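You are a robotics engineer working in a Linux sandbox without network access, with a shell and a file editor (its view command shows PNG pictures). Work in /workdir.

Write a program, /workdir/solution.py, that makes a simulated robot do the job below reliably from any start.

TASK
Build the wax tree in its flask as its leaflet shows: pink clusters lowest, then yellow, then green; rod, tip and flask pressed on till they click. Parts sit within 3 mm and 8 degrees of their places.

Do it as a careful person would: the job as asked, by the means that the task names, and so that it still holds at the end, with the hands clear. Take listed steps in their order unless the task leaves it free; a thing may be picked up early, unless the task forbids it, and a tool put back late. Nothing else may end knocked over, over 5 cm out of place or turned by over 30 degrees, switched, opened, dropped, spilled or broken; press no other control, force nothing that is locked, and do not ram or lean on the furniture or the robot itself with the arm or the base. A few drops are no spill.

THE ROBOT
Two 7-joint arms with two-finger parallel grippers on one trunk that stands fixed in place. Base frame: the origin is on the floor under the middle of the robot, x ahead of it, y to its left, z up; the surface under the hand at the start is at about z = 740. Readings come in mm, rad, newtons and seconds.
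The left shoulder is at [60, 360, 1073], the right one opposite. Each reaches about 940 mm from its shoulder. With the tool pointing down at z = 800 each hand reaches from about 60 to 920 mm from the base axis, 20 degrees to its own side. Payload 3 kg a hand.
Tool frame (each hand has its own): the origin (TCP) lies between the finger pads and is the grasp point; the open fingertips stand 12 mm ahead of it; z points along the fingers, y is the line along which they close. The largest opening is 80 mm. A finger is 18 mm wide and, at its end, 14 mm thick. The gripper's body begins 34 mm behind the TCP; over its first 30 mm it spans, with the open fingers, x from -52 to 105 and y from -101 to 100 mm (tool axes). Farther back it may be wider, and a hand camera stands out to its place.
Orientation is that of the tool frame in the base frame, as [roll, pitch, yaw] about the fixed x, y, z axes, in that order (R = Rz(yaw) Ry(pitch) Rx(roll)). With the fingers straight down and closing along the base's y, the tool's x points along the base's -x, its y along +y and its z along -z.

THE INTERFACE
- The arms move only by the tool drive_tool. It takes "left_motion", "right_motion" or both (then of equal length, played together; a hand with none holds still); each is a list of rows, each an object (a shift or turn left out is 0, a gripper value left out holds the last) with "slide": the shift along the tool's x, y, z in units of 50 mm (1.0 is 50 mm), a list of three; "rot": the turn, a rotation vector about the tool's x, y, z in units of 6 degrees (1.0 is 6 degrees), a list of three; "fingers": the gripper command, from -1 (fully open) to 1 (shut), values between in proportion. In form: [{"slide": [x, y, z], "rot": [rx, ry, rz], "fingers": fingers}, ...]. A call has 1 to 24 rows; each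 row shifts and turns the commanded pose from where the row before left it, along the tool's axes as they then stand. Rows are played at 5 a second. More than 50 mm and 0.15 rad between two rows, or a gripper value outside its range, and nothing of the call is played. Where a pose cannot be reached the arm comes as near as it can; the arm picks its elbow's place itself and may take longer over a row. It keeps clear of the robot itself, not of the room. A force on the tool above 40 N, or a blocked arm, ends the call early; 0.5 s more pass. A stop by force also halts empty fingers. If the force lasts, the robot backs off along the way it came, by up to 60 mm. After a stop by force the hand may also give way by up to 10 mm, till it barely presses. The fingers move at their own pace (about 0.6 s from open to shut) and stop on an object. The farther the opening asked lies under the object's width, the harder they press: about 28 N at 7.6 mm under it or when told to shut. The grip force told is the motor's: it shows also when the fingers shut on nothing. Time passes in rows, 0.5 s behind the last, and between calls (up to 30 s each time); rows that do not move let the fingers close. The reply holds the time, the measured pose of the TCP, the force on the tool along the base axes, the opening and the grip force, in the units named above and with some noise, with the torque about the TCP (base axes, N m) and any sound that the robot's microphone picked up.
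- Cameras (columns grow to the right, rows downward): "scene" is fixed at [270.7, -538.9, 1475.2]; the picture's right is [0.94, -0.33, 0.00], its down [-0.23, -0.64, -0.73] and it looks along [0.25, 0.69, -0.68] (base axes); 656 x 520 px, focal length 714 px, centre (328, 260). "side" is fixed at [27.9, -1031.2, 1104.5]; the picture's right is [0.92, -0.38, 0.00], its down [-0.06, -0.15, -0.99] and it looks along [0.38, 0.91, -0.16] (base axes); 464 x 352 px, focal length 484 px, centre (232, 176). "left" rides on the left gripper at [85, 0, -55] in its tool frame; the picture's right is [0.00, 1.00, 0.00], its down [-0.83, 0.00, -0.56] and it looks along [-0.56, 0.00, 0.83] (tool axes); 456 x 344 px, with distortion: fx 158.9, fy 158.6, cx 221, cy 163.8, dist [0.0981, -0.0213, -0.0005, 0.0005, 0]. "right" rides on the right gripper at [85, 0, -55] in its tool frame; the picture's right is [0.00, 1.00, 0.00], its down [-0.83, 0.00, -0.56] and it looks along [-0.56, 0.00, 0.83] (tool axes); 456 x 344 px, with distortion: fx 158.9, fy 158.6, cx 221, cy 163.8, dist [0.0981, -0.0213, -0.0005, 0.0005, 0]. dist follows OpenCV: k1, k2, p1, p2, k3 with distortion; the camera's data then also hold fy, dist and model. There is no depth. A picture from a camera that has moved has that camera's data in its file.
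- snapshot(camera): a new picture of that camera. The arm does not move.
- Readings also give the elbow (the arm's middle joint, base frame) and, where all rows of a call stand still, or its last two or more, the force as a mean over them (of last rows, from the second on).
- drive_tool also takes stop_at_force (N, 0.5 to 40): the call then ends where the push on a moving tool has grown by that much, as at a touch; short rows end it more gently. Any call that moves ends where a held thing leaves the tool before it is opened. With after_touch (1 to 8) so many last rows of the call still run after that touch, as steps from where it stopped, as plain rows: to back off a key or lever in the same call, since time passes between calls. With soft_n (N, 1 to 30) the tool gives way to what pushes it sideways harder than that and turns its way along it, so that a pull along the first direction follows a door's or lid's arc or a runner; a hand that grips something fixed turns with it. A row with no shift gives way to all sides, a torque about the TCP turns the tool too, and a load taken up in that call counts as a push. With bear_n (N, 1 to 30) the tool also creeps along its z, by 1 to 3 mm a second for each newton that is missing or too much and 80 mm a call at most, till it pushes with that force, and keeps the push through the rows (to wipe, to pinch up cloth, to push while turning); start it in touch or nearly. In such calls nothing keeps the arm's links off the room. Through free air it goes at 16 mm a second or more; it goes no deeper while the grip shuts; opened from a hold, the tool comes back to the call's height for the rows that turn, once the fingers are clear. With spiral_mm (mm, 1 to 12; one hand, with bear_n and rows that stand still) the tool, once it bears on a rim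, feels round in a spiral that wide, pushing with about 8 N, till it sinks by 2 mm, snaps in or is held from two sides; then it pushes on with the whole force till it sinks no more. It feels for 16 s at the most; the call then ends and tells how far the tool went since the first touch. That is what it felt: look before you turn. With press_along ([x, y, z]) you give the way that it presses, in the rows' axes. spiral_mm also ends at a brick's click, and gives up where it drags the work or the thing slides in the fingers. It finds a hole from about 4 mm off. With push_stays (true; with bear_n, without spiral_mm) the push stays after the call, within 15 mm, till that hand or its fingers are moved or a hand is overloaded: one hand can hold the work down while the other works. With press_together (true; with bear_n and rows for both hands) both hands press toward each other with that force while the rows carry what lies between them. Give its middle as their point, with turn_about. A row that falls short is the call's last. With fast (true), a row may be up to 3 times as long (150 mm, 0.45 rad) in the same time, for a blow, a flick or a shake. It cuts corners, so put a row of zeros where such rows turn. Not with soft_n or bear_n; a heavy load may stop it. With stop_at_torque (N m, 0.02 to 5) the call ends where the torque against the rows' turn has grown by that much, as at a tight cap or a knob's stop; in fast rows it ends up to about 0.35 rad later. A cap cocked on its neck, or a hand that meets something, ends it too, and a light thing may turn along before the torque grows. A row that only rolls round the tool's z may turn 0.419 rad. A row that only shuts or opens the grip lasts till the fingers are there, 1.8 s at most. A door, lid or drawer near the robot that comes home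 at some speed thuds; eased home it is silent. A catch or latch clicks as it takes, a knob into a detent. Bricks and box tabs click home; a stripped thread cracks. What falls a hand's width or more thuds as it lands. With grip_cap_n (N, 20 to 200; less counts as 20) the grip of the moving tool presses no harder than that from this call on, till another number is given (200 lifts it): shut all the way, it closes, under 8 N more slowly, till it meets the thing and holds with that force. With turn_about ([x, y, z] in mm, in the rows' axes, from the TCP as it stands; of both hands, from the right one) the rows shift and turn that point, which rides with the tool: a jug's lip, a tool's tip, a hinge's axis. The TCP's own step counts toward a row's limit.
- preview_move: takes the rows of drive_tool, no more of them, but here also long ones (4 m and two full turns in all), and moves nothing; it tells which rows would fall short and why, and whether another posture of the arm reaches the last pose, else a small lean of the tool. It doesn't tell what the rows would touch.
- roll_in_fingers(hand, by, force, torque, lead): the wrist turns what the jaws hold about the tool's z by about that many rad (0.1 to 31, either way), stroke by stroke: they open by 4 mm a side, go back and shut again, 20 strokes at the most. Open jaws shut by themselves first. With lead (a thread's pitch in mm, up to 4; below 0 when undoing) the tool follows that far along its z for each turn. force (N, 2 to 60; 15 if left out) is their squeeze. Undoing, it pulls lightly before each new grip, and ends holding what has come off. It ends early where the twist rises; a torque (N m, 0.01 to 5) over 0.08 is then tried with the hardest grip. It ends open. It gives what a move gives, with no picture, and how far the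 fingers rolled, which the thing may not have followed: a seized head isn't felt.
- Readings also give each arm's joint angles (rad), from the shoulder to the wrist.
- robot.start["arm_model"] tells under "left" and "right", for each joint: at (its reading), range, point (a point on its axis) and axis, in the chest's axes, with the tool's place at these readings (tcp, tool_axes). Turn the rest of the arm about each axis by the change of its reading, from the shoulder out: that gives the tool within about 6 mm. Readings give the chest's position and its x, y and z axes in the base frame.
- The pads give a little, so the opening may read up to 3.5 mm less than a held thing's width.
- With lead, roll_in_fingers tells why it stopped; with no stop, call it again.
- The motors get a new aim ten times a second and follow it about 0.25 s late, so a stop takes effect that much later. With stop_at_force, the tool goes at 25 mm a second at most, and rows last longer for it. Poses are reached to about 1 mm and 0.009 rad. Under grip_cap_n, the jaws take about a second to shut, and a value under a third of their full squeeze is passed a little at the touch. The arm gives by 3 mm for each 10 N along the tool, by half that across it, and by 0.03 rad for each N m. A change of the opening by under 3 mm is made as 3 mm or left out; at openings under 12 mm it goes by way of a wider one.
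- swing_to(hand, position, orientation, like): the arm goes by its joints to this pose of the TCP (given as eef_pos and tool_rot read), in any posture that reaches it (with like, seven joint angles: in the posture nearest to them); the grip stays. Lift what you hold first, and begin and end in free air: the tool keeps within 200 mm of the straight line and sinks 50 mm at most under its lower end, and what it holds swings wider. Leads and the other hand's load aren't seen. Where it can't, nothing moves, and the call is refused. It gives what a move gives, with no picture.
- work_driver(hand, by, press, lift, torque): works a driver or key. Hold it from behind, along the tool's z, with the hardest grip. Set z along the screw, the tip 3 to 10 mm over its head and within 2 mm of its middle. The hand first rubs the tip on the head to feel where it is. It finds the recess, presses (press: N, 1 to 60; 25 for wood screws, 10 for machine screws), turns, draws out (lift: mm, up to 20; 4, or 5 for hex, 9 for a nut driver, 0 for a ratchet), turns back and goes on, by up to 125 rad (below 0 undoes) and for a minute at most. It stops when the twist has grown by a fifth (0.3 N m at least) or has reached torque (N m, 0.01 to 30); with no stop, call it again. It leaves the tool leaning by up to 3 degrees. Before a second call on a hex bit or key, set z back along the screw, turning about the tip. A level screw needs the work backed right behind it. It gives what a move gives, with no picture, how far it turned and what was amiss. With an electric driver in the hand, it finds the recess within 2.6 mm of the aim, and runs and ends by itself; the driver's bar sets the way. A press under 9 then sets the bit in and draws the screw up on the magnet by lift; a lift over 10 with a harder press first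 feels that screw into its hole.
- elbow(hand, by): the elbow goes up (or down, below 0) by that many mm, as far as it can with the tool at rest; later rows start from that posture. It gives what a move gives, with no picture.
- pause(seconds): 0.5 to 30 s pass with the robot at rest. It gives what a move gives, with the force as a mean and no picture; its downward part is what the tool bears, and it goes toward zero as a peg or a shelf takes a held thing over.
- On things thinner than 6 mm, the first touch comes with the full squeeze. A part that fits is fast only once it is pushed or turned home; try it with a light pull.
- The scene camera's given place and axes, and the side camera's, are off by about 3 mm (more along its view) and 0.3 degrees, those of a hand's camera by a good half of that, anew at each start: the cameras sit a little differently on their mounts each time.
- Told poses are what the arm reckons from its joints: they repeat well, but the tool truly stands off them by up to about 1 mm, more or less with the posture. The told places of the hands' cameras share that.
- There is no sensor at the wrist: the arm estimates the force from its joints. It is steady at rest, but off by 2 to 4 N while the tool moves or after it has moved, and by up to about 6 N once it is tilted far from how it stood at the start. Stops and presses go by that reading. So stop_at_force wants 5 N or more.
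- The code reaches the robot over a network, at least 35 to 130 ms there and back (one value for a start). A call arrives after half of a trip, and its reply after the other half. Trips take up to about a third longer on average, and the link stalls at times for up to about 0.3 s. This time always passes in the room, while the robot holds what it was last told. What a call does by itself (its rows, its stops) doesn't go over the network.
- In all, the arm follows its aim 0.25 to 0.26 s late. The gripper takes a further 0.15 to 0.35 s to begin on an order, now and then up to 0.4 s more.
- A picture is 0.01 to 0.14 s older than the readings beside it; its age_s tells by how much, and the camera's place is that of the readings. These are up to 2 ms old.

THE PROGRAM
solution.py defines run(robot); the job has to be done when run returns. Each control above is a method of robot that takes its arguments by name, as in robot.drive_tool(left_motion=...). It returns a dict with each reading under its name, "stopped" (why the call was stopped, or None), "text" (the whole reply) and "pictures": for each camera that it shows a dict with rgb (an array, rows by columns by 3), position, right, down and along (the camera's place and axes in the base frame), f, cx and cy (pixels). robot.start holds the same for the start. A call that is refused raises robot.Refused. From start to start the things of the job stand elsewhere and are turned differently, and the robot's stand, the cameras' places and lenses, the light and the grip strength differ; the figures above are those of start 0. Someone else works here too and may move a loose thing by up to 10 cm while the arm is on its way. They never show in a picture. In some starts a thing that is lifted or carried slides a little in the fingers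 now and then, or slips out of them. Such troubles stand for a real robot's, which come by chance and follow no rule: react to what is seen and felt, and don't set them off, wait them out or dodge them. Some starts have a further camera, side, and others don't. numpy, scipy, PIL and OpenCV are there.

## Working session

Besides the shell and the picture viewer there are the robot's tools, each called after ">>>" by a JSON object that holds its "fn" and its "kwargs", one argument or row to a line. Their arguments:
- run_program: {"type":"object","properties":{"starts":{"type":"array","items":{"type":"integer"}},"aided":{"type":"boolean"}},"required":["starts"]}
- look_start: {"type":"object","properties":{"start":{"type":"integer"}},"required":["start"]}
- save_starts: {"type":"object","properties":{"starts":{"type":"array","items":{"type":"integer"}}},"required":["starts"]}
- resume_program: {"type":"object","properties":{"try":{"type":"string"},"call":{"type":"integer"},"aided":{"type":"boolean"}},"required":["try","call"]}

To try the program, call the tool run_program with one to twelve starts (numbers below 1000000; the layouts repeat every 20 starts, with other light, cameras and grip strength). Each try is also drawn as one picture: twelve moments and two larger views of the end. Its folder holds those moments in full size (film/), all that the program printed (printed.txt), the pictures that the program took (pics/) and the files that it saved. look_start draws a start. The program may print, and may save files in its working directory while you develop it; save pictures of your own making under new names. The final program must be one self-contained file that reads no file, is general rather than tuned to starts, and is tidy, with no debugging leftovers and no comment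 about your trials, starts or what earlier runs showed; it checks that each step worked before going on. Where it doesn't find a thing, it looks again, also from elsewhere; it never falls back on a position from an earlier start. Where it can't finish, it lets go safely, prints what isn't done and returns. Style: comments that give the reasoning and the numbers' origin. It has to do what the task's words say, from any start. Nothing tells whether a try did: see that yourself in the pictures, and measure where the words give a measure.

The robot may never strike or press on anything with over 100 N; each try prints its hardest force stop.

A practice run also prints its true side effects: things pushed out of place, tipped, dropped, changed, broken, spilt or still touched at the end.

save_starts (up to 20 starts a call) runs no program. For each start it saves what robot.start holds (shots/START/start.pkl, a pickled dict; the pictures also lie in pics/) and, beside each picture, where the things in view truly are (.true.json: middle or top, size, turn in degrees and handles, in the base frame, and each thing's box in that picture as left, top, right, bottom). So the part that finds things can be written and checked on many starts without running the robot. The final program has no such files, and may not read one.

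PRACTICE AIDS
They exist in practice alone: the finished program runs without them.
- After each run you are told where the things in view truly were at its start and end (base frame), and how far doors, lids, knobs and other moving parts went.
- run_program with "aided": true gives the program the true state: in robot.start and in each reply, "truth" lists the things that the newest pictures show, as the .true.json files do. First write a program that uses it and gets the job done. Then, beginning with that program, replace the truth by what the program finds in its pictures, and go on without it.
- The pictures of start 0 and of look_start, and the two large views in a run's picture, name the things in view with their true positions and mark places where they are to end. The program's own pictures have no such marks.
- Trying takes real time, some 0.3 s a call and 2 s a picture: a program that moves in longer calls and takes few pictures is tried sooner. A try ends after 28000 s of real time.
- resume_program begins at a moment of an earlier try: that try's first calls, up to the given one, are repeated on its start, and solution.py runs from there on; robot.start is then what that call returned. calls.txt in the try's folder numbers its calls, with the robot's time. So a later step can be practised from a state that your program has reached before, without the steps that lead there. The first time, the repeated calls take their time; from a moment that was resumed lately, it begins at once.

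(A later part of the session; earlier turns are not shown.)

```bash
cd /workdir && python3 t52.py runs/096_start1076 391 143; cat src/a_head.py src/e_arm.py src/f_plan.py
```

```text
"""Builds the wax tree in its flask, in the order of the leaflet.

    1 base   2 rod, pressed in   3 two pink   4 two yellow   5 four green clusters,
    each a quarter turn from the one below   6 tip, pressed on   7 flask, pressed on   8 sleeve

Parts are found by fitting their outlines to the hand camera's pictures. Every grip is chosen from
many by its clearance from the other things, and every step is looked at before the next begins.
Lengths are in mm and angles in rad, in the base frame unless a comment says otherwise.
"""
import itertools
from typing import NamedTuple

import cv2
import numpy as np
from scipy import ndimage, optimize, stats
from scipy.spatial import ConvexHull, cKDTree
from scipy.spatial.transform import Rotation

TABLE = 740.0                      # height of the table top, given with the robot
UP = np.array([0.0, 0.0, 1.0])
DOWN = np.diag([-1.0, 1.0, -1.0])  # tool axes with the fingers down, closing along the base's y
deg = np.radians


class Unfinished(Exception):
    """The job cannot go on."""


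def turn(vector):
    return Rotation.from_rotvec(vector).as_matrix()


def turn_of(matrix):
    return Rotation.from_matrix(matrix).as_rotvec()


def wrap(angle, period=2 * np.pi):
    return (angle + period / 2) % period - period / 2


def pose(position, axes=np.eye(3)):
    frame = np.eye(4)
    frame[:3, :3], frame[:3, 3] = axes, position
    return frame


def shifted(frame, shift):
    return pose(shift) @ frame


def spun(frame, angle, about):
    """The frame turned about the vertical through that point."""
    return pose(about, turn(angle * UP)) @ shifted(frame, -about)


def place(frame, points):
    return points @ frame[:3, :3].T + frame[:3, 3]


def distance(frame, other):
    return np.linalg.norm((frame - other)[:3, 3])


def angle_between(frame, other):
    return np.linalg.norm(turn_of(frame[:3, :3].T @ other[:3, :3]))


def yaw_of(frame):
    return np.arctan2(frame[1, 0], frame[0, 0])


def hand_axes(yaw, pitch=0.0):
    """Fingers down and turned by yaw; a pitch above 0 leans the hand so that its camera rises."""
    return turn(yaw * UP) @ DOWN @ turn([0, pitch, 0])


# ------------------------------------------------------------------------------------------- arm
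class Retry(Exception):
    """Something is not as it was thought to be: look round again and begin the step anew."""


class Arm:
    """One arm: its kinematics, its moves, its jaws and what they hold."""

    def __init__(self, robot, side):
        self.robot, self.side = robot, side
        model = robot.start['arm_model'][side]
        chest = pose(robot.start['chest position'], np.transpose(robot.start['chest axes']))
        self.zero, self.limits = np.array(model['at']), np.array(model['range'])
        self.axes = np.array(model['axis']) @ chest[:3, :3].T
        self.axes /= np.linalg.norm(self.axes, axis=1, keepdims=True)
        self.pivots = place(chest, np.array(model['point']))
        self.zero_tool = chest @ pose(model['tcp'], Rotation.from_matrix(
            np.transpose(model['tool_axes'])).as_matrix())
        self.mount = np.zeros(6)    # the camera's offset, see calibrate()
        self.wall = np.inf          # y of the wall on the left
        self.load = {}              # held part -> its frame in the tool's axes
        self.clicked = False
        self.grip = None            # how the load is held
        self.taken = None           # the tool's pose and the opening when it was taken
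        self.read(robot.start)

    def links(self, joints):
        """How each link has moved from where the arm's model has it."""
        frames, frame = [], np.eye(4)
        for axes, pivot in zip(turn(self.axes * (joints - self.zero)[:, None]), self.pivots):
            frame = frame @ pose(pivot - axes @ pivot, axes)
            frames.append(frame)
        return frames

    def tool_at(self, joints):
        return self.links(joints)[-1] @ self.zero_tool

    def forearm(self, joints):
        """Middles of balls of 55 that hold the forearm's ends, both of which bulge to its left."""
        links = self.links(joints)
        return np.vstack([place(links[3], self.pivots[3] + np.outer([0, 85], self.axes[3])),
                          place(links[4], self.pivots[5] + np.outer([0, 80], self.axes[5]))])

    def slack(self, joints):
        """How far the nearest joint is from the end of its useful range.
        The arm is stretched at an elbow of 0.47; with the forearm rolled far it moves badly."""
        return min(*(joints - self.limits[:, 0] - 0.05), *(self.limits[:, 1] - joints - 0.05),
                   joints[3] - 0.52, 1.56 - abs(joints[4]))

    def reach(self, tool, joints, fixed=None):
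        """Moves all joints but the fixed one as little as may be till the tool has that pose.
        Returns them, or None where the pose is out of reach."""
        joints = joints.copy()
        for _ in range(40):
            links = np.array(self.links(joints))
            now = links[-1] @ self.zero_tool
            error = np.append((tool - now)[:3, 3] / 300, turn_of(tool[:3, :3] @ now[:3, :3].T))
            if np.abs(error).max() < 3e-4:
                return joints if self.slack(joints) > 0 else None
            axes = np.einsum('ijk,ik->ij', links[:, :3, :3], self.axes)
            levers = now[:3, 3] - np.einsum('ijk,ik->ij', links[:, :3, :3], self.pivots) - links[:, :3, 3]
            slopes = np.hstack([np.cross(axes, levers) / 300, axes]) * (np.arange(7) != fixed)[:, None]
            step = np.linalg.solve(slopes @ slopes.T + 1e-3 * np.eye(7), slopes @ error)
            joints += step / max(1, np.abs(step).max() / 0.4)
        return None

    def solve(self, tool):
        """Joint angles for the tool's pose with the elbow straight up, or None if out of reach."""
        offset = tool[:3, 3] - self.pivots[0]
        bearing = np.arctan2(offset[1], offset[0])
        middle = self.limits[6].mean()
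        roll = wrap(np.arctan2(-tool[0, 1], tool[1, 1]) - bearing - middle) + middle
        joints = self.reach(tool, np.array([-bearing, 0.4, 0, 1.9, 0, 0.9, roll]), fixed=2)
        lack = 0 if joints is None else self.forearm(joints)[:, 1].max() + 80 - self.wall
        if lack > 0:
            # Near the wall the elbow swings inward, which turns the bulge back by 110 mm a rad.
            swung = joints + np.array([1.0, 0.2, -1.0, 0, 0, 0, -min(lack / 110, 0.6)])
            swung = self.reach(tool, swung, fixed=6)
            joints = joints if swung is None else swung
        return joints

    def read(self, reply):
        axes = Rotation.from_euler('xyz', reply[self.side + '_tool_rot']).as_matrix()
        self.tool = pose(reply[self.side + '_eef_pos'], axes)
        self.joints = np.array(reply[self.side + '_joint angles'])
        self.opening = reply[self.side + '_gripper_width']
        self.squeeze = reply[self.side + '_grip_force']
        self.clicked |= any(line.startswith('heard') and ('snap' in line or 'click' in line)
                            for line in reply['text'].splitlines())
        for part, hold in self.load.items():
            part.frame = self.tool @ hold
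        return reply['stopped']

    def carrying(self, frame, height=0.0):
        """The tool's pose that has the held part at that frame, or that much over it."""
        hold, = self.load.values()
        return shifted(frame @ np.linalg.inv(hold), height * UP)

    def drive(self, rows, **options):
        """Plays the rows; returns why they were stopped, or None."""
        for first in range(0, len(rows), 24):
            motion = {self.side + '_motion': rows[first:first + 24]}
            stopped = self.read(self.robot.drive_tool(**motion, **options))
            if stopped:
                return stopped
        return None

    def slide(self, target, pace=20.0, **options):
        """Goes straight to the pose, `pace` mm a row, and comes to rest there.

        The rows are reckoned from the measured pose, so a second slide takes out what the first
        one left. Returns why the move was stopped, or None.
        """
        shift, axes = (target - self.tool)[:3, 3], self.tool[:3, :3]
        swing = turn_of(axes.T @ target[:3, :3])
        count = int(np.ceil(max(np.linalg.norm(shift) / pace, np.linalg.norm(swing) / 0.1, 1)))
        rows = [{'slide': ((axes @ turn(swing * i / count)).T @ shift / count / 50).tolist(),
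                 'rot': (swing / count / deg(6)).tolist()} for i in range(count)]
        return self.drive(rows + [{}], **options)

    def go(self, target, pace=20.0, within=3.0, **options):
        """A slide that has to end within that many mm of the pose."""
        for _ in range(4):
            stopped = self.slide(target, pace, **options)
            if stopped:
                raise Retry(stopped)
            miss = distance(target, self.tool)
            if max(miss, 60 * angle_between(target, self.tool)) < within:
                return
        if miss > within + 1.5:
            raise Retry(f'the {self.side} hand stays {miss:.0f} mm short of its aim')

    def swing(self, joints):
        """Goes by the joints, which unlike rows leaves the elbow where it was planned."""
        target = self.tool_at(joints)
        try:
            stopped = self.read(self.robot.swing_to(
                hand=self.side, position=target[:3, 3].tolist(), like=joints.tolist(),
                orientation=Rotation.from_matrix(target[:3, :3]).as_euler('xyz').tolist()))
        except self.robot.Refused:
            stopped = None
            for between in np.linspace(self.joints, joints, 5)[1:]:
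                stopped = stopped or self.slide(self.tool_at(between), 30)
        if stopped:
            raise Retry(stopped)

    def push_home(self, most):
        """Presses down ever harder, up to `most` N, till there is a click. Returns whether there was."""
        down = (-UP @ self.tool[:3, :3]).tolist()
        for force in range(12, most + 1, 6):
            if self.clicked:
                break
            if force <= 30:
                self.drive([{}] * 6, bear_n=force, press_along=down)
            else:       # more cannot be asked for, but the arm is a spring of about 4 N a mm
                self.slide(shifted(self.tool, -force / 4.2 * UP), 1)
        return self.clicked

    def jaws(self, opening):
        row = {'fingers': float(np.clip(1 - opening / 40, -1, 1))}
        if self.drive([row]):       # a stop may have halted the fingers
            self.drive([row])

    def clamp(self, width, give):
        """Grips with the full force, or a soft thing by `give` mm. Returns whether the jaws met it."""
        self.jaws(width - give if give else 0)
        return self.squeeze > 2 and max(width - give - 4, 2) < self.opening < width + 2

    def pinch(self, width, sooner=0.0):
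        """Grips wax with 1 to 4 N. Returns whether the jaws met it, which may be that much sooner.

        Wax cracks under the 20 N that come once the opening asked is 1 mm under its width. The
        jaws' least step is 3 mm, though, and is made for an order of 2: so from 2 mm over the
        width an order for just the width takes them in by that 1 mm without asking for it.
        Where they meet nothing, they feel again for a width that is 0.4 mm less.
        """
        for guess in np.arange(width + sooner, width - 1.3, -0.4):
            self.jaws(guess + 2.0)
            if self.squeeze < 1.0:
                self.jaws(max(self.opening - 2.2, guess - 0.7))
            if self.squeeze >= 0.7:
                return True
            self.jaws(guess + 6)
        return False


# -------------------------------------------------------------------------------------- planning
# Where the jaws meet a cluster: its length as they read it, and the turns from its long axis at
# which they close on the tips of its patterns just as they do along that axis.
SPANS = {'pink': (46.2, (0, -32, 32)), 'yellow': (45.0, (0, -24, 24)),
         'green': (46.8, (0, -18, 18, -36, 36))}
HUB_WIDTH = 16.55
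YAWS = deg(np.arange(0, 360, 15))


class Grip(NamedTuple):
    """A way to take a part. One that is not good only serves to put the part down elsewhere."""
    cost: float
    frame: np.ndarray       # the part's frame, or one that is the same by the part's symmetry
    hold: np.ndarray        # that frame in the tool's axes
    width: float
    opening: float
    good: bool
    tipping: tuple = ()     # for a part that has to be tipped over first: its way, in its own frame

    def tool(self):
        return self.frame @ np.linalg.inv(self.hold)

    def tipped(self, edge, toward, lift=1.0):
        """The same grip, for tipping the part by a quarter turn over that edge of it.
        Unless it is lifted, the table bears it all the way: a heavy part would droop in the pads."""
        steps = [pose(edge + UP * lift * min(1, angle), turn(np.cross(UP, toward) * angle))
                 for angle in deg(np.arange(15, 91, 15))]
        return self._replace(tipping=tuple(np.linalg.inv(self.frame) @ steps @ shifted(self.frame, -edge)))

    def arc(self):
        """The tool's poses while tipping, as far as the hand's body stays off the table."""
        tools = [self.frame @ step @ np.linalg.inv(self.hold) for step in self.tipping]
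        return [tool for tool in tools if place(tool, np.vstack(BODY))[:, 2].min() > TABLE + 12]


def fallen_grips(part):
    """A sleeve or tip is tipped from its top onto its side, and from its side onto its foot.
    Where the hand has no room to lean, it is first carried elsewhere."""
    middle, axis, small = part.middle(), part.frame[:3, 2], part.kind == 'tip'
    radius, length = ROUND[part.kind]
    # The hand begins with its camera just off the table. Both parts go over by themselves from
    # 75 degrees on, but off its dome the tip needs all 90. It is lifted as far as the hand needs.
    lean, lift = (-25, 1) if not small else (-24, 11 if part.lies() else 31)

    def grip(height, yaw, pitch, width, good):
        depth = 7 - pitch / 7 if small else 6       # the fingertips stay 2 off the table
        tool = pose(middle + height * UP, hand_axes(yaw, deg(pitch))) @ pose([0, 0, -depth])
        return Grip(20 * (not good), part.frame, np.linalg.inv(tool) @ part.frame,
                    width, min(width + 20, 80), good)

    to_foot = np.arctan2(-axis[1], -axis[0])
    for yaw in (to_foot, to_foot + np.pi) if part.lies() else YAWS:
        toward = turn(yaw * UP)[:, 0]
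        yield grip(0, yaw, 0, 2 * radius, False)
        if part.lies() and not small:
            yield grip(radius - 2, yaw + np.pi / 2, 0, length, False)
        if toward @ axis < 0.5:
            edge = [*middle[:2], TABLE] + toward * ((part.corners() - middle) @ toward).max()
            yield grip(0, yaw, lean, 2 * radius, True).tipped(edge, toward, lift)


def grips(part):
    """All ways to take the part where it is."""
    kind = part.kind

    def grip(cost, frame, height, at, yaw, pitch, width, good=False):
        """The tool, turned so in that frame, with its point `at` on the part's axis."""
        axes, good = hand_axes(yaw, deg(pitch)), good or pitch == 0
        hold = np.linalg.inv(pose(height * UP - axes @ at, axes))
        opening = min(width + (9 if kind in CLUSTERS else 20), 80)
        return Grip(cost + abs(pitch) / 5 + 20 * (not good), frame, hold, width, opening, good)

    if kind in CLUSTERS:
        length, turns = SPANS[kind]
        for yaw in (0, np.pi):
            for off, pitch in itertools.product(turns, (0, 8, -8, 15, -15, 22, -22, 30, -30)):
                # The fingertips stay 1.5 to 2 off the table; leaning pads take hold near their low corner.
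                yield grip(abs(off) / 10, part.frame, 2.6 if pitch else 2, (-pitch / 4, 0, 12),
                           yaw + deg(90 + off), pitch, length)
            if kind != 'green':     # the green hooks would wedge on an upright pad
                yield grip(6, part.frame, 2, (0, 0, 12), yaw, 0, HUB_WIDTH)
            # Only the pads' corners go down between the fans. At 32 degrees that leaves 4 mm either
            # way to the green hooks, which would crack in the jaws, so there it is the last resort.
            for off, pitch in itertools.product((0,) if kind == 'green' else (0, 12, -12), (26, 32, 38)):
                cost = (25 if kind == 'green' else 4) + (abs(off) + abs(pitch - 32)) / 3
                yield grip(cost, part.frame, 7.3, (-5.5, 0, 12), yaw + deg(off), pitch, HUB_WIDTH)
    elif kind == 'flask' and part.lies():
        # Rolled by more than 17 degrees round the flask, the lower finger would meet the table.
        for end, roll in itertools.product((part.frame[:3, 2], -part.frame[:3, 2]), (0, 10, -10, 17, -17)):
            axes = np.stack([-UP, np.cross(end, -UP), end], 1) @ turn(deg(roll) * UP)
            frame = pose(part.middle() - end * FLASK_LENGTH / 2, axes)
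            # Leaning out over one end, the hand can stand the flask up by leaning the other way.
            for pitch in (-45, -55, -65):
                yield grip(abs(roll) / 3, frame, FLASK_LENGTH - 13, (0, 0, 2), 0, pitch, 60, True
                           ).tipped(frame[:3, 3] - FLASK_RADIUS * UP, -end)
            for pitch, height in itertools.product((-76, -90), (63, 83, 43)):
                yield grip(abs(roll) / 3 + abs(height - 63) / 4, frame, height, (0, 0, 6), 0, pitch, 60)
    elif kind == 'flask':
        # Closing across the last grip, whose jaws have centred the flask the other way.
        for yaw in YAWS:
            yield grip(8 * abs(np.cos(yaw)), part.frame, 110, (0, 0, 0), yaw, 0, 60)
    elif kind in ROUND and part.frame[2, 2] < 0.5:
        yield from fallen_grips(part)
    elif part.lies():
        # A rod that has fallen goes into the base with the hand level and the camera on top.
        for height in (84, 70, 56):
            yield grip((84 - height) / 4, part.frame, height, (0, 0, 8), np.pi, 90, 10, True)
            yield grip(abs(height - 56) / 4, part.frame, height, (0, 0, 8), 0, -90, 10)
    else:
        # The rod is taken as deep as the palm allows, and the soft sleeve by its wall.
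        height, at, width, pitches = {
            'rod': (84, (0, 0, 0), 10, (0,)), 'tip': (3, (0, 0, 12), 16.6, (0, 15, 30, -15)),
            'base': (5, (0, 0, 12), 73, (0, 15)), 'sleeve': (27, (0, 30, 0), 5, (0, 15, -15))}[kind]
        for yaw, pitch in itertools.product(YAWS, pitches):
            slant = abs(part.frame[2, :3] @ hand_axes(yaw)[:, 1])     # the jaws had better close level
            yield grip(50 * slant, part.frame, height + abs(pitch) / 8, at, yaw, pitch, width)


def twist_tools(middle, yaw, pitches):
    """Poses for pinching a cluster on the rod by its length."""
    return [pose(middle, hand_axes(yaw + side, deg(pitch))) @ pose([0, 0, -7])
            for side in (np.pi / 2, -np.pi / 2) for pitch in pitches]


def hand_pieces(opening, load):
    """(piece in the tool's axes, room that it needs) for the hand and what it holds."""
    near = finger_shape(opening) + [place(hold, np.vstack(part.shape)) for part, hold in load.items()]
    return [(piece, 2.5) for piece in near] + [(piece, 7.0) for piece in BODY]


def wall_gap(arm, joints, tool, pieces, room):
    """Room to spare toward the wall and the leaflet, for the hand and the forearm."""
    corners = place(tool, np.vstack([piece for piece, _ in pieces]))
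    return min(room.gap(corners), room.gap(arm.forearm(joints)) - 55) - 7


def things_gap(tool, pieces, tops):
    """Room to spare toward the table and toward the points `tops`, from there upward."""
    gap = place(tool, np.vstack(BODY))[:, 2].min() - TABLE - 7
    for piece, margin in pieces:
        corners = place(tool, piece)
        near = tops[np.all((tops > corners.min(0) - 25), axis=1)
                    & np.all(tops[:, :2] < corners[:, :2].max(0) + 25, axis=1)]
        if gap >= 0 and len(near):
            faces = ConvexHull(np.vstack([corners, corners + 400 * UP])).equations
            gap = min(gap, (near @ faces[:, :3].T + faces[:, 3]).max(1).min() - margin)
    return gap


def clearance(arm, tool, opening, load, room, tops, then=()):
    """Room to spare, in mm, for the hand to come straight down to the pose; below 0 it can't.

    tops: points on all that it must not touch. then: poses that it has to pass next.
    """
    pieces, gap, joints = hand_pieces(opening, load), np.inf, None
    way = [shifted(tool, height * UP) for height in np.linspace(max(TABLE + 190 - tool[2, 3], 80), 0, 4)]
    if len(then):
        way += [*then, shifted(then[-1], 60 * UP), shifted(then[-1], 120 * UP)]
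    for step in way:
        joints = arm.solve(step) if joints is None else arm.reach(step, joints)
        if joints is None or arm.slack(joints) < 0.07:     # a closer look may still turn the aim
            return -np.inf
        gap = min(gap, wall_gap(arm, joints, step, pieces, room))
    for step in (tool, *then):
        gap = min(gap, things_gap(step, pieces, tops)) if gap >= 0 else gap
    return gap


def grip_gap(arm, grip, room, tops):
    """The clearance of a grip, and of the place to which it tips the part."""
    arc = grip.arc()
    if arc:
        foot = (arc[-1] @ grip.hold)[:3, 3]
        if not room.inside(foot, 50) or np.linalg.norm((tops - foot)[:, :2], axis=1).min() < 45:
            return -1
    return clearance(arm, grip.tool(), grip.opening, {}, room, tops, arc)


def cheapest(options, gap_of):
    """Of (cost, option) pairs the one that is cheapest once tight room counts; None if none fits."""
    best, least = None, np.inf
    for cost, option in sorted(options, key=lambda pair: pair[0]):
        if cost >= least:
            break
        gap = gap_of(*option)
        cost += max(0, 10 - gap)
        if gap >= 0 and cost < least:
            best, least = option, cost
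    return best
```

```bash
cd /workdir && cat src/g_bench.py
```

```text
# ----------------------------------------------------------------------------------------- bench
KIT = {'rod': 1, 'base': 1, 'sleeve': 1, 'flask': 1, 'pink': 2, 'tip': 1, 'yellow': 2, 'green': 4}
PARKED = {'left': pose([330, 330, 1120], DOWN), 'right': pose([300, -480, 1120], DOWN)}
MIDDLE = {'left': pose([450, 150, 1080], DOWN), 'right': pose([450, -200, 1080], DOWN)}
# Two rows of views, from over the leaflet's top (1005) and no nearer the wall than the shoulder.
SURVEY = ([pose([420, y, 1045], hand_axes(0, deg(20))) for y in (340, 120, -100)]
          + [pose([620, y, 1035], hand_axes(0, deg(10))) for y in (-80, 130, 340)])
ELSEWHERE = [(0, 0, 0), (-100, -150, 0), (100, 150, 0), (100, -150, 0), (-100, 150, 0)]
TOUCH = 8.0     # N: the least force stop that the arm's own estimate doesn't set off


def turned(position, yaws=YAWS):
    return [pose(position, turn(yaw * UP)) for yaw in yaws]


def effort(arm, tool):
    """A pose's cost: the turn to it, and a camera that looks toward the robot and the green floor."""
    return 3 * angle_between(arm.tool, tool) + 25 * max(tool[0, 0], 0)


class Bench:
    """The two arms and what they know of the table: looking, moving about, taking and leaving."""

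    def __init__(self, robot):
        self.robot = robot
        self.left, self.right = Arm(robot, 'left'), Arm(robot, 'right')
        self.room, self.parts, self.just_surveyed = None, [], False
        self.failed = []        # the tool's poses in grips that were reached for and came to nothing
        self.handled = set()    # the kinds that have been in a hand, and so may have fallen
        self.shifts = []        # the kinds of the parts that seemed to have shifted in the fingers
        self.offsets = itertools.cycle(ELSEWHERE)

    def of(self, kind=None, state=None):
        return [part for part in self.parts if kind in (None, part.kind) and state in (None, part.state)]

    def tops(self, without=()):
        """Points on everything that stands on the table."""
        return np.vstack([self.room.things] + [part.corners() for part in self.parts
                                               if part not in without and part.state != 'held'])

    # -- moving about

    def lowest(self, arm, tool):
        pieces = hand_pieces(80, arm.load)
        return place(tool, np.vstack([piece for piece, _ in pieces]))[:, 2].min()

    def ceiling(self, arm):
        """The height above which all is free where that arm works, save the leaflet and the wall."""
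        if not self.parts:
            return TABLE + 200
        tops = self.tops()
        if arm is self.left:
            tops = tops[tops[:, 1] > self.room.left - KIT_WIDTH]
        return tops[:, 2].max(initial=TABLE + FLASK_LENGTH) + 10

    def hover(self, arm, tool):
        """The pose straight over this one at which hand and load clear everything."""
        return shifted(tool, max(0, self.ceiling(arm) + 20 - self.lowest(arm, tool)) * UP)

    def rise(self, arm):
        target = self.hover(arm, arm.tool)
        if target[2, 3] > arm.tool[2, 3] + 3:
            arm.go(target, 30, within=8)

    def sags(self, arm, start, end):
        """Whether a swing between these postures takes hand or load under the ceiling."""
        postures = np.linspace(start, end, 16)[1:-1]
        return min(self.lowest(arm, arm.tool_at(joints)) for joints in postures) < self.ceiling(arm)

    def way_is_free(self, arm, start, end):
        pieces, postures = hand_pieces(80, arm.load), np.linspace(start, end, 16)[1:-1]
        return not self.sags(arm, start, end) and (self.room is None or all(
            wall_gap(arm, joints, arm.tool_at(joints), pieces, self.room) >= 0 for joints in postures))

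    def raised(self, arm, joints, other):
        """The lowest posture straight over this one from which a swing to the other does not sag.
        That matters where rows have left the elbow far out: it then sags by 60 mm and more."""
        while self.sags(arm, joints, other):
            higher = arm.reach(shifted(arm.tool_at(joints), 30 * UP), joints)
            if higher is None or arm.tool_at(higher)[2, 3] > arm.tool_at(other)[2, 3]:
                break
            joints = higher
        return joints

    def travel(self, arm, tool):
        """Goes up, across, and to rest over the pose. The other arm is put out of the way first."""
        other = self.right if arm is self.left else self.left
        if distance(other.tool, PARKED[other.side]) > 50 and tool is not PARKED[arm.side]:
            self.travel(other, PARKED[other.side])
        self.rise(arm)
        target = self.hover(arm, tool)
        goal = arm.solve(target)
        if goal is None:
            raise Retry(f'the {arm.side} hand cannot get over its aim')
        way = [goal]
        if not self.way_is_free(arm, arm.joints, goal):     # turn the hand in mid-air instead
            first, last = (np.append(arm.solve(MIDDLE[arm.side])[:6], end[6]) for end in (arm.joints, goal))
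            if self.sags(arm, arm.joints, first):
                arm.slide(arm.tool_at(self.raised(arm, arm.joints, first)))
            way = [first, last, self.raised(arm, goal, last)]
        for joints in way:
            if any(part.kind in ('tip', 'flask', 'sleeve') for part in arm.load):
                # Lost at a swing's speed, these would roll far: they go by slow rows.
                for stage in np.linspace(arm.joints, joints, 5)[1:]:
                    arm.go(arm.tool_at(stage), 10, within=10)
                    arm.swing(stage)
            else:
                arm.swing(joints)
        arm.go(target)

    def best_pose(self, arm, tools, tops, opening=80):
        """Of these poses for the empty hand, the nearest that has room; None if none has."""
        best = cheapest([(effort(arm, tool), (tool,)) for tool in tools],
                        lambda tool: clearance(arm, tool, opening, {}, self.room, tops))
        return best and best[0]

    # -- looking

    def look(self, arm):
        picture = self.robot.snapshot(camera=arm.side)['pictures'][arm.side]
        view = View(picture, arm.tool, arm.opening, arm.mount)
        view.scenery = self.room.scenery() if self.room else {}
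        return view

    def views(self, arm, tools):
        views = []
        for tool in tools:
            self.travel(arm, tool)
            views.append(self.look(arm))
        return views

    def view_from(self, tools):
        """A view from the best of these poses; from over it if they lack room or the hand is full."""
        arm = self.left
        tool = None if arm.load else self.best_pose(arm, tools, self.tops())
        if tool is None:
            tool = self.best_pose(arm, [self.hover(arm, tool) for tool in tools], self.tops())
        if tool is None:
            raise Retry('the hand has no room to look')
        self.travel(arm, tool)
        if not arm.load:
            arm.jaws(80)
        arm.go(tool, stop_at_force=TOUCH)
        return self.look(arm)

    def close_views(self, arm, offset):
        """Three views round a point near the middle of the small parts."""
        small = [part.middle() for part in self.parts if part.kind in CLUSTERS]
        spot = np.median(small or [MIDDLE['left'][:3, 3]], axis=0) + offset
        most_left = self.room.left - 230 if arm is self.left else 100
        spot = np.clip(spot, [440, 0, TABLE], [max(self.room.leaflet[0, 3] - 130, 440), most_left, TABLE])
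        return self.views(arm, [pose(spot, hand_axes(yaw)) for yaw in deg([60, -30, -120])])

    def besides(self, part):
        return [other for other in self.parts if other is not part]

    def seen(self, part, view):
        """How much of the part that view can show, from 0 to 1."""
        return Window(view, part.outline(), self.besides(part), 0).seen

    def measure(self, part, views, free, reach=6.0, others=None):
        """The frame that the views give the part, which has to be about where it was thought."""
        probe = part.outline()
        overlap = fit(probe, views, others or self.besides(part), free, reach) or 0
        least = 0.25 if probe.kind == 'rim' else 0.5    # a rim is lost where the leaflet is behind it
        if overlap < least or distance(probe.frame, part.frame) > 2 * reach:
            raise Retry(f'the {part.kind} is not where it should be')
        return probe.frame

    def check_load(self, view, slack=3.0):
        """The part must still sit in the left hand as it was taken, or have slid straight down.
        Against the far background its outline reads some 1 mm off, so less than 2 is let be.
        A shift that shows again after a fresh grip is the camera's, so each one widens the slack."""
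        arm, (part,) = self.left, self.left.load
        if self.seen(part, view) < 0.35:
            return
        slid = part.outline()
        window = Window(view, slid, self.besides(part), 20)
        drop = max(np.arange(0, 36, 1.0), key=lambda drop: window.overlap(shifted(part.frame, -drop * UP)))
        slid.frame = shifted(part.frame, -drop * UP * (drop >= 2))
        shift = distance(self.measure(slid, [view], 'xy', 4, self.besides(part)), slid.frame)
        if shift > slack + 0.7 * self.shifts.count(part.kind):
            self.shifts.append(part.kind)
            raise Retry(f'the {part.kind} has shifted in the fingers')
        part.frame, arm.load[part] = slid.frame, np.linalg.inv(arm.tool) @ slid.frame

    def swap_ends(self, sleeve, views):
        """Turns the sleeve's frame end for end if that fits the views better, and says so.
        Only a close look through it tells: the true way round then gains 0.03 or more."""
        ends = Part('sleeve', sleeve.frame), Part('sleeve', sleeve.frame @ END_FOR_END['sleeve'])
        kept, swapped = (fit(end, views, self.besides(sleeve), free_axes(end), 3) or 0 for end in ends)
        if swapped < kept + 0.005:
            return False
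        sleeve.frame = ends[1].frame
        return True

    def look_round_tip(self, tip):
        """Finds which way up it rests, in views from all four sides that have room."""
        spot, views = np.append(tip.middle()[:2], TABLE), []
        for yaws in np.split(YAWS, 4):
            tools = [pose(spot + 45 * UP, hand_axes(yaw)) for yaw in yaws[:3]]
            if self.best_pose(self.left, tools, self.tops()) is not None:
                views.append(self.view_from(tools))
        tip.frame = fallen_tip(spot, views, self.besides(tip))

    def inspect(self, view):
        """Someone else may have moved a part into the hand's way: those in full view are checked."""
        for part in self.of(state='loose'):
            if np.linalg.norm(part.middle() - view.position) < 330 and self.seen(part, view) > 0.9:
                self.measure(part, [view], 'xy')

    def find_kit(self, views):
        """Finds anew all that is loose, and the base with whatever has been built on it."""
        self.parts = [part for part in self.parts if part.state != 'loose']
        for base in self.of('base', 'built'):
            for found in find('base', 1, views, self.room, self.of(state='held')):
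                if distance(found.frame, base.frame) > 8:
                    self.shift_tree((found.frame - base.frame)[:3, 3])
        for kind, count in KIT.items():
            if len(self.of(kind)) < count:
                self.parts += find(kind, count - len(self.of(kind)), views, self.room, self.parts)

    def shift_tree(self, shift):
        for part in self.of(state='built'):
            part.frame = shifted(part.frame, [shift[0], shift[1], 0])

    def survey(self):
        """Finds the kit and maps the rest; each time, the close views are taken from elsewhere."""
        for _ in range(3):
            views, first = self.views(self.left, SURVEY), self.room is None
            if first:
                self.room = Room(views)
                self.left.wall = self.room.wall
                for view in views:
                    view.scenery = self.room.scenery()
            self.find_kit(views)
            views += self.close_views(self.left, next(self.offsets))
            if first:
                self.left.mount = calibrate(views, self.parts)
            self.find_kit(views)
            if len(self.parts) == sum(KIT.values()):
                break
        self.room.map_things(views, self.parts)
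        self.just_surveyed = True

    # -- taking and leaving

    def choose(self, parts, without=()):
        """The best (arm, part, grip) for any of these parts, or None. The right arm only fetches."""
        tops = {part: self.tops([part, *without]) for part in parts}

        def failures(tool):
            return sum(distance(tool, other) < 30 and angle_between(tool, other) < deg(25)
                       for other in self.failed)

        options = [(grip.cost + 40 * (arm is self.right) + 20 * failures(grip.tool()), (arm, part, grip))
                   for arm in (self.left, self.right) for part in parts for grip in grips(part)]
        return cheapest(options, lambda arm, part, grip: grip_gap(arm, grip, self.room, tops[part]))

    def blocker(self, parts):
        """The choice of a grip on a loose part that is in the way of all grips on one of these."""
        for part in parts:
            gaps = {other: np.linalg.norm(other.middle() - part.middle())
                    for other in self.of(state='loose') if other is not part and other.kind != 'rod'}
            near = sorted((other for other in gaps if gaps[other] < 200), key=gaps.get)
            for count, other in enumerate(near, 1):
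                if self.choose([part], near[:count]):
                    return self.choose([other])
        return None

    def take(self, arm, part, grip):
        """Looks from the side and then from close above the grip, and shuts the jaws on the part.

        A view is sure only of what lies across it. The jaws will centre the part across the
        second view, so it is the first that decides how well the part is known in the hand.
        Returns False where the close look has shown that the part needs another grip.
        """
        def aim(height=0.0):
            return shifted(part.frame @ np.linalg.inv(grip.hold), height * UP)

        if not arm.mount.any():
            arm.mount = calibrate(self.close_views(arm, 0), self.parts)
        part.frame, middle = grip.frame, part.middle()
        sides = [self.hover(arm, spun(aim(), yaw, middle)) for yaw in deg([90, -90])]
        side = self.best_pose(arm, sides, self.tops()) if grip.good and not grip.tipping else None
        self.failed.append(aim())       # till it has worked
        views = self.views(arm, [aim() if side is None else side])
        if not self.just_surveyed:
            self.inspect(views[0])
        self.just_surveyed = False
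        part.frame = self.measure(part, views, free_axes(part), 8)
        self.travel(arm, aim())
        arm.jaws(grip.opening)
        fingertips = place(aim(), np.vstack(finger_shape(grip.opening)))[:, 2].min()
        above = part.corners()[:, 2].max() + 12 - fingertips
        arm.go(aim(above), stop_at_force=TOUCH)
        views.append(self.look(arm))
        if part.kind == 'sleeve' and grip.good and self.swap_ends(part, views):
            self.failed.pop()
            return False
        # With two sides, a free height takes up what shadows add to the outline's lower edge.
        part.frame = self.measure(part, views, free_axes(part) + 'z' * (side is not None), 3)
        part.frame[2, 3] = grip.frame[2, 3]
        arm.go(aim(above - 6), within=0.8, stop_at_force=TOUCH)
        arm.go(aim(), within=0.8, stop_at_force=TOUCH)
        if part.kind in CLUSTERS:       # on their way to a hub the jaws may meet the fans
            met = arm.pinch(grip.width, sooner=4 * (grip.width == HUB_WIDTH))
        else:
            # Taken as a whole, both rubber parts push back with 6 N or more when squeezed by so much.
            give = {'base': 8, 'sleeve': 0.38 * grip.width}.get(part.kind, 0) if grip.width > 10 else 0
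            met = arm.clamp(grip.width, give)
        if not met:
            arm.jaws(grip.opening)
            raise Retry(f'the jaws missed the {part.kind}')
        self.failed.pop()
        self.handled.add(part.kind)
        hold = np.linalg.inv(arm.tool) @ part.frame
        hold[1, 3] = grip.hold[1, 3]        # the jaws have centred it
        arm.grip = grip._replace(frame=part.frame, hold=hold)
        arm.load, arm.taken, part.state = {part: hold}, (arm.tool, arm.opening), 'held'
        return True

    def tip_over(self, arm):
        part, = arm.load
        for tool in arm.grip.arc():
            arm.go(tool, 12, within=4)
        arm.slide(shifted(arm.tool, -5 * UP), 2, stop_at_force=6)
        part.frame = arm.grip.frame @ arm.grip.tipping[-1]
        part.frame[2, 3] -= part.corners()[:, 2].min() - TABLE
        self.release(arm, 'loose')

    def release(self, arm, state):
        """Opens just enough to come free, and goes up."""
        part, = arm.load
        arm.load, part.state = {}, state
        arm.jaws(arm.grip.opening)
        arm.go(shifted(arm.tool, 30 * UP), 10)
        self.rise(arm)

    def free_spots(self, margin):
        """Places on the table in easy reach, those with the most room round them first."""
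        spots = GRID[::4, ::4].reshape(-1, 3) + TABLE * UP
        spots = spots[self.room.inside(spots, margin) & (spots[:, 1] > self.room.left - KIT_WIDTH + 100)]
        room = cKDTree(self.tops()[:, :2]).query(spots[:, :2])[0]
        reach = np.linalg.norm((spots - self.left.pivots[0])[:, :2], axis=1)
        cost = (-np.minimum(room, 150) + np.maximum(abs(reach - 520) - 130, 0)
                + np.maximum(spots[:, 1] - self.room.left + 200, 0)
                + np.maximum(spots[:, 0] - self.room.leaflet[0, 3] + 160, 0)
                + np.linalg.norm((spots - self.left.tool[:3, 3])[:, :2], axis=1) / 20)
        return spots[np.argsort(cost)][:150]

    def setting(self, arm, frames, without=(), allowed=lambda frame: True):
        """Of these frames for the held part, that which the hand reaches best; None if none."""
        tops = self.tops(without)

        def gap(frame):
            room = clearance(arm, arm.carrying(frame), arm.grip.opening, arm.load, self.room, tops)
            return room if room < 0 or allowed(frame) else -1

        best = cheapest([(effort(arm, arm.carrying(frame)), (frame,)) for frame in frames], gap)
        return best and best[0]

    def put_down(self, arm, suits=lambda spot: True):
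        """Puts the held part at a free spot from which the left hand can take it well.
        Returns whether there was one; if not, the part goes back to where it was taken."""
        (part, hold), = arm.load.items()
        if abs(hold[2, 2]) < 0.3:       # it will lie, and may roll
            rest, margin = LYING[part.kind], 130
        else:
            rest, margin = END_FOR_END[part.kind] if hold[2, 2] > 0 else np.eye(4), 80
        tops, taken = self.tops(), []

        def handy(frame):
            return any(grip_gap(self.left, grip, self.room, tops) > 6
                       for grip in grips(Part(part.kind, frame)) if grip.good and grip.cost < 12)

        for spot in self.free_spots(margin):
            if any(np.linalg.norm(spot - other) < 70 for other in taken) or not suits(spot):
                continue
            frame = self.setting(arm, [frame @ rest for frame in turned(spot)], allowed=handy)
            if frame is None:
                continue
            self.travel(arm, arm.carrying(frame))
            view = self.look(arm)
            ground = np.vstack([circle(radius, 0) for radius in (10, 20, 30, 40)]) + spot
            shown = view.open & (cv2.dilate(view.draw([part.corners()]), np.ones((15, 15))) == 0)
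            if view.sample(shown & (view.mask('table') < 0.5), ground).sum() > 8:
                taken.append(spot)
                continue
            arm.go(arm.carrying(frame, 30), stop_at_force=TOUCH)    # the part may have slid down
            # A gentle grip cannot feel the table; a firm one goes on till it does.
            arm.slide(arm.carrying(frame, 0.5 if part.kind in CLUSTERS else -4), 2, stop_at_force=6)
            part.frame = pose([*part.frame[:2, 3], frame[2, 3]], frame[:3, :3])
            self.release(arm, 'loose')
            return True
        self.put_back(arm)
        return False

    def put_back(self, arm):
        """Lowers the held part where it was taken, till it touches."""
        tool, _ = arm.taken
        self.travel(arm, tool)
        arm.go(self.hover(arm, tool), within=0.8)
        arm.slide(tool, 3, stop_at_force=6)
        self.release(arm, 'loose')

    def fetch(self, kind):
        """Gets a part of that kind into the left hand, in a grip that can set it in its place."""
        if self.of(kind, 'held'):
            return self.of(kind, 'held')[0]
        for _ in range(8):
            parts = self.of(kind, 'loose')
            if kind == 'tip' and kind in self.handled and parts and parts[0].middle()[2] < TABLE + 20:
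                self.look_round_tip(parts[0])
            choice = self.choose(parts) or self.blocker(parts)
            if choice is None:
                break
            arm, part, grip = choice
            if not self.take(arm, part, grip):
                continue
            if grip.tipping:
                self.tip_over(arm)
                continue
            arm.go(shifted(arm.tool, 25 * UP), 8)
            self.rise(arm)
            if part in parts and arm is self.left and grip.good:
                return part
            if not self.put_down(arm):
                break
        raise Retry(f'no {kind} lies where it can be taken')
```

```bash
cd /workdir && cat src/h_job.py
```

```text
# ------------------------------------------------------------------------------------------- job
# The leaflet's order, and the height of each part's foot over the table in the finished tree: the
# base's floor is 6 thick, the lowest hub rests 14 up the rod, the tip covers 8 of the rod, and the
# sleeve 12 of the flask.
ORDER = ['base', 'rod'] + ['pink'] * 2 + ['yellow'] * 2 + ['green'] * 4 + ['tip', 'flask', 'sleeve']
SEATS = [0, 6, *(20 + HUB * np.arange(8)), 6 + ROD_LENGTH - 8, 6, 6 + FLASK_LENGTH - 12]
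# How far over its seat a part rests when it has missed the mouth, and at most when it has found
# it. The rod's fit grips from the very mouth, so there the two cannot be told apart.
# Then the hardest push: the fits take about 15, 10 and 23 N, and the arm's estimate is off by up
# to 6 N. More would shove the rod back to the palm, which then strikes it home at the click.
FITS = {'rod': (10, 13, 24), 'tip': (8, 6.5, 30), 'flask': (9, 4.5, 36), 'sleeve': (12, 4, 0)}
# To pinch a low cluster the hand leans so far that the rod passes its palm.
TWIST_PITCHES = ((0,), (40, 45, 50), (-45, -55))


class Job(Bench):
    """The leaflet's steps. add() takes the next one and check() looks at what it has done."""

    def __init__(self, robot):
        super().__init__(robot)
        self.pressed = set()        # the kinds that have been felt or heard to go home

    def built(self, kind):
        return self.of(kind, 'built')[0]

    def progress(self):
        return len(self.of(state='built'))

    def stack(self):
        return sorted((part for part in self.of(state='built') if part.kind in CLUSTERS),
                      key=lambda part: part.frame[2, 3])

    def deviations(self):
        """Each cluster's yaw less the quarter turns that it ought to have from the lowest."""
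        yaws = np.array([yaw_of(part.frame) - level * np.pi / 2 for level, part in enumerate(self.stack())])
        return yaws[0] + wrap(yaws - yaws[0], np.pi)

    def seat(self):
        """Where the next part's foot belongs."""
        return self.built('base').frame[:3, 3] + SEATS[self.progress()] * UP

    # -- adding a part

    def suits(self, foot):
        """Whether the hand can work at a tree there from all sides, and still take every part."""
        loose = [part for part in self.of(state='loose') if part.kind not in ('base', 'rod')]
        fixed = np.vstack([self.room.things, cylinder(37, 0, 15) + foot,
                           place(pose(foot + 6 * UP), np.vstack(SHAPES['rod']))])
        tops = np.vstack([fixed] + [part.corners() for part in loose])
        for yaw in YAWS[:12:2]:
            upright = twist_tools(foot + 90 * UP, yaw, (0,))
            leaning = twist_tools(foot + (SEATS[3] + 5) * UP, yaw, np.hstack(TWIST_PITCHES[1:]))
            if not all(any(clearance(self.left, tool, 56, {}, self.room, tops) > 2 for tool in tools)
                       for tools in (upright, leaning)):
                return False
        tops = np.vstack([fixed, cylinder(24, 60, 108) + foot, circle(8, 124) + foot])
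        return all(any(grip_gap(arm, grip, self.room, tops) > 3
                       for arm in (self.left, self.right) for grip in grips(part))
                   for part in loose if np.linalg.norm(part.middle() - foot) < 250)

    def set_base(self):
        if not self.of('base'):
            raise Retry('the base is not in view')
        if not self.suits(self.of('base')[0].frame[:3, 3]):
            self.fetch('base')
            self.put_down(self.left, self.suits)
        self.of('base')[0].state = 'built'

    def bring(self, frames):
        """Carries the held part to above the best of these frames, which is returned.
        A last look from there shows whether the part has slid or the tree has been moved.
        It is good to 1 mm only for the bare base, which a rod that was in it may have dragged."""
        frame = self.setting(self.left, frames, self.of(state='built'))
        if frame is None:
            raise Retry('the hand has no room at the tree')
        self.travel(self.left, self.left.carrying(frame))
        view, base = self.look(self.left), self.built('base')
        self.check_load(view)
        if self.seen(base, view) > 0.35:
            shift = (self.measure(base, [view], 'xy', 3) - base.frame)[:3, 3]
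            if self.progress() == 1 and np.linalg.norm(shift) > 1:
                self.shift_tree(shift)
                frame = shifted(frame, shift)
        return frame

    def press(self, kind):
        """Lowers a part onto its seat and presses it home; the sleeve only has to rest there.

        The flask's seat is tight and low, so it is felt for in a spiral. The others catch their
        part from 1.7 mm off, but sideways force would drag or tip the light base: where such a
        part has missed, it is lifted and tried on a ring round that place. The rod gets a second
        ring, since a tilt of 2 degrees in the fingers puts its foot 3 mm off.
        """
        arm, part, (mouth, inside, most) = self.left, self.fetch(kind), FITS[kind]
        frame = self.bring(turned(self.seat()))
        offsets = [0 * UP, *circle(2, 0, 6)[[0, 3, 1, 4, 2, 5]]]
        if kind == 'rod':
            offsets += list(circle(4, 0, 10)[np.arange(0, 30, 3) % 10])

        def missed():
            return part.frame[2, 3] > frame[2, 3] + inside

        arm.clicked = False
        for offset in offsets:
            aim = shifted(frame, offset)
            arm.go(arm.carrying(aim, mouth + 10), within=0.5, stop_at_force=TOUCH)
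            if not (arm.slide(arm.carrying(aim, -8), 2, stop_at_force=TOUCH) or arm.clicked):
                raise Retry(f'the {kind} has met nothing')
            if missed():
                self.check_load(self.look(arm), 5)      # or has it only slid down in the fingers?
            if missed() and kind == 'flask':
                arm.drive([{}] * 3, bear_n=10, spiral_mm=3)
            if not missed() and (kind == 'sleeve' or arm.push_home(most)):
                break
            arm.go(shifted(arm.tool, mouth * UP), 4)
        else:
            raise Retry(f'the {kind} did not go home')
        self.shift_tree(offset)
        self.pressed.add(kind)
        part.frame = aim
        self.release(arm, 'built')

    def thread(self, kind):
        """Puts a cluster over the rod's end and lets it slide home.

        The palm would not pass the rod anyway, and a cluster that is led down rubs on the rod,
        which shakes those below out of line. Only the first is led as far as the palm allows.
        """
        arm, part, level = self.left, self.fetch(kind), len(self.stack())
        yaws = self.deviations().mean() + level * np.pi / 2 + np.array([0, np.pi]) if level else YAWS
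        frame = self.bring(turned(self.built('rod').frame[:3, 3] + (ROD_LENGTH - 10) * UP, yaws))
        arm.go(arm.carrying(frame, 13), within=0.5, stop_at_force=TOUCH)
        arm.go(arm.carrying(frame), 3, within=1.5, stop_at_force=TOUCH)
        self.check_load(self.look(arm), 5)      # had it missed the rod, that would have pushed it
        if not level:
            arm.go(arm.carrying(frame, -33), 4, within=1.5, stop_at_force=TOUCH)
        part.frame = pose(self.seat(), frame[:3, :3])
        self.release(arm, 'built')

    def add(self):
        kind = ORDER[self.progress()]
        if kind == 'base':
            self.set_base()
        elif kind in CLUSTERS:
            self.thread(kind)
        else:
            self.press(kind)

    # -- checking it

    def side_views(self, height):
        """Two views at right angles, with the open fingers over the base at that height. They
        are taken along the tree's axes, so the arm errs in them as it does when threading."""
        spot = self.built('base').frame[:3, 3] + height * UP
        axis = self.deviations().mean() if self.stack() else deg(45)
        sides = [[pose(spot, hand_axes(axis + side + half)) for half in (0, np.pi)]
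                 for side in (0, np.pi / 2)]
        sides.sort(key=lambda tools: -abs(tools[0][:3, 0] @ self.left.tool[:3, 0]))
        return [self.view_from(tools) for tools in sides]

    def ease_down(self, part, end):
        """Levels a cluster that hangs cocked on the rod's end, with a fingertip on either fan."""
        print(f'The {part.kind} cluster hangs on the end of the rod.')
        arm, tools = self.left, twist_tools(end, yaw_of(part.frame), (0,))
        tool = self.best_pose(arm, tools, self.tops(self.of(state='built')), 18)
        if tool is None:
            raise Retry('the hand has no room at the tree')
        self.travel(arm, tool)
        arm.jaws(18)        # the rod passes between the fingers
        arm.go(shifted(tool, 25 * UP), within=0.8, stop_at_force=TOUCH)
        arm.slide(tool, 1, stop_at_force=6)

    def follow_rod(self):
        """Measures the rod's upper end, which is what the parts must meet. A ring round that end
        has the last cluster's colour by 0.7 or more if it hangs there, and else by 0.2 at most."""
        rod, stack = self.built('rod'), self.stack()
        end = rod.frame[:3, 3] + ROD_LENGTH * UP
        ring = cylinder(7.5, -2, 1) + end
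        for _ in range(4):
            views = self.side_views(SEATS[1] + ROD_LENGTH - 5)
            if not stack or any(view.sample(view.mask(stack[-1].kind), ring).mean() < 0.4
                                for view in views):
                break
            self.ease_down(stack[-1], end)
        bare = SHAPES['rod'][2 + len(stack):]
        rest = Part('rod', rod.frame, SHAPES['rod'][1:2] + bare[:-5])    # red too, so it is masked
        frame = self.measure(Part('rod', rod.frame, bare[-6:]), views, 'xyz', 4, [rest] + self.besides(rod))
        self.shift_tree((frame - rod.frame)[:3, 3])
        rod.frame = frame

    def read_turns(self):
        """Measures the clusters' yaws in a view down the rod. Returns whether the top one is there.

        The top one may have spun by any angle as it fell, and so may the one that it fell on. The
        top one matches by 0.65 to 0.9, which is 0.4 or more better than its not being there. Deeper
        down only the yellow ones show well enough to be followed, and those by small steps.
        """
        lens = self.built('rod').frame[:3, 3] + (ROD_LENGTH + 60) * UP
        view = self.view_from([pose(lens, hand_axes(yaw, deg(15))) @ pose([-85, 0, 55]) for yaw in YAWS])
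        for depth, part in enumerate(self.stack()[::-1]):
            if depth < (4 if part.kind == 'yellow' else 2):
                reach, play = 90 if depth < 2 else 8, 0 if depth else 2.5
                matches, without, shift = match_turns(part, view, self.of(state='built'), play)
                if depth == 0 and matches.max() < max(without + 0.2, 0.45):
                    return False
                view.position = view.position - shift
                angle = deg(np.argmax(matches[90 - reach:90 + reach]) - reach)
                part.frame = spun(part.frame, angle, part.middle())
        return True

    def twist(self, level, angle):
        """Pinches a cluster on the rod and turns it, and with it those that rest on it. It is
        lifted a little, so as not to drag those below; under the tip the stack has 1 mm of play."""
        arm, stack = self.left, self.stack()
        part, tops = stack[level], self.tops(stack)
        width, middle = SPANS[part.kind][0], part.frame[:3, 3] + 5 * UP
        for pitches in TWIST_PITCHES:
            tool = self.best_pose(arm, twist_tools(middle, yaw_of(part.frame), pitches), tops, width + 9)
            if tool is not None:
                break
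        else:
            return
        self.travel(arm, tool)
        arm.jaws(width + 9)
        arm.go(shifted(tool, 15 * UP), within=0.8, stop_at_force=TOUCH)
        arm.go(tool, 8, within=0.6, stop_at_force=TOUCH)
        if arm.pinch(width):
            lifted = shifted(arm.tool, (0.6 if self.of('tip', 'built') else 1.5) * UP)
            for aim in (lifted, lifted, spun(lifted, angle, middle)):
                arm.slide(aim, stop_at_force=TOUCH)
            for above in stack[level:]:
                above.frame = spun(above.frame, angle, middle)
        arm.jaws(width + 10)
        arm.go(shifted(arm.tool, 30 * UP), 10)

    def align(self, allowed):
        """Turns the lowest cluster that is more than `allowed` degrees out of line with those
        below it, or up to 5 deeper down, where it is less well seen. Returns whether none was."""
        if not self.read_turns():
            self.parts.remove(self.stack()[-1])
            raise Retry('the cluster is not on the rod')
        yaws = self.deviations()
        for level in range(1, len(yaws)):
            errors, top = yaws - yaws[:level].mean(), len(yaws) - 1
            if abs(errors[level]) > deg(max(allowed, min(2.5 + 0.6 * (top - level), 5))):
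                # Under a top one that is askew, a cluster may be misread by a whole spoke of 18.
                doubtful = abs(errors[level]) > deg(12) and abs(errors[top]) > deg(4)
                level = top if doubtful else level
                self.twist(level, -errors[level])
                return False
        return True

    def check_seat(self, part):
        """Measures the base, tip, flask or sleeve. One that isn't home is taken to be set anew."""
        top = part.corners()[:, 2].max() - TABLE
        views = self.side_views(max(top + 25 * (part.kind != 'tip'), ROD_LENGTH))
        try:
            frame = self.measure(part, views, 'xyz', 6)
        except Retry:
            self.parts.remove(part)
            raise
        if part.kind == 'base' or (part.kind in self.pressed and frame[2, 3] < part.frame[2, 3] + 3):
            self.shift_tree((frame - part.frame)[:3, 3])
        else:
            print(f'The {part.kind} is not home.')
            part.frame, part.state = frame, 'loose'

    def check(self):
        """Looks at the part that was added last, and learns from it where the tree now stands.
        The tip's click can shake the clusters, and turning one can drag the base. The task allows
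        8 degrees, which are drawn on where turning does not help."""
        if not self.progress():
            return
        kind = ORDER[self.progress() - 1]
        for allowed in (2.5, 2.5, 3, 3, 4, 5, 6, 7):
            if kind == 'rod' or kind in CLUSTERS:
                self.follow_rod()
            elif self.of(kind, 'built'):
                self.check_seat(self.built(kind))
            if kind not in (*CLUSTERS, 'tip') or self.align(allowed):
                return
        raise Retry('a cluster stays out of line')

    # -- when a step has failed

    def let_go(self, keep=()):
        """Gets the hands clear, and empty but for these kinds."""
        for arm in (self.left, self.right):
            if arm.load and arm.opening < arm.taken[1] - 2:       # the jaws have run on: it is gone
                self.release(arm, 'loose')
            if arm is self.left and arm.joints[2] > 0.4:           # the elbow is out toward the wall
                arm.read(self.robot.elbow(hand=arm.side, by=60))
            self.rise(arm)
            kinds = [part.kind for part in arm.load if part.kind not in keep]
            if kinds == ['rod']:        # it cannot be stood on the table
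                self.put_back(arm)
            elif kinds:
                self.put_down(arm)

    def recover(self):
        """Finds everything anew. If the next part is nowhere on the table, it may have fallen
        into its place, so it is taken to be there till check() has looked."""
        self.let_go(keep=['rod'])
        self.survey()
        for kind in ORDER[max(self.progress(), 2):self.progress() + 1]:
            if len(self.of(kind)) < KIT[kind]:
                self.parts.append(Part(kind, pose(self.seat())))
                self.parts[-1].state = 'built'


def run(robot):
    job, done, tries, lost = Job(robot), 0, 0, True
    try:
        while done < len(ORDER):
            try:
                if lost:
                    job.recover()
                else:
                    job.add()
                job.check()
                lost, tries = False, 0 if job.progress() > done else tries + 1
                done = job.progress()
            except (Retry, robot.Refused) as trouble:
                print(f'Step {done + 1} ({ORDER[done]}): {trouble}.')
                lost, tries = True, tries + 1
            if tries > 14:
                raise Unfinished(f'the {ORDER[done]} could not be put in its place')
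        print('The tree stands in its flask.')
    except Unfinished as trouble:
        print(f'Not done: {", ".join(ORDER[done:])}; {trouble}.')
    try:
        job.let_go()
    except (Retry, robot.Refused) as trouble:
        print(f'The hands could not be cleared: {trouble}.')
```

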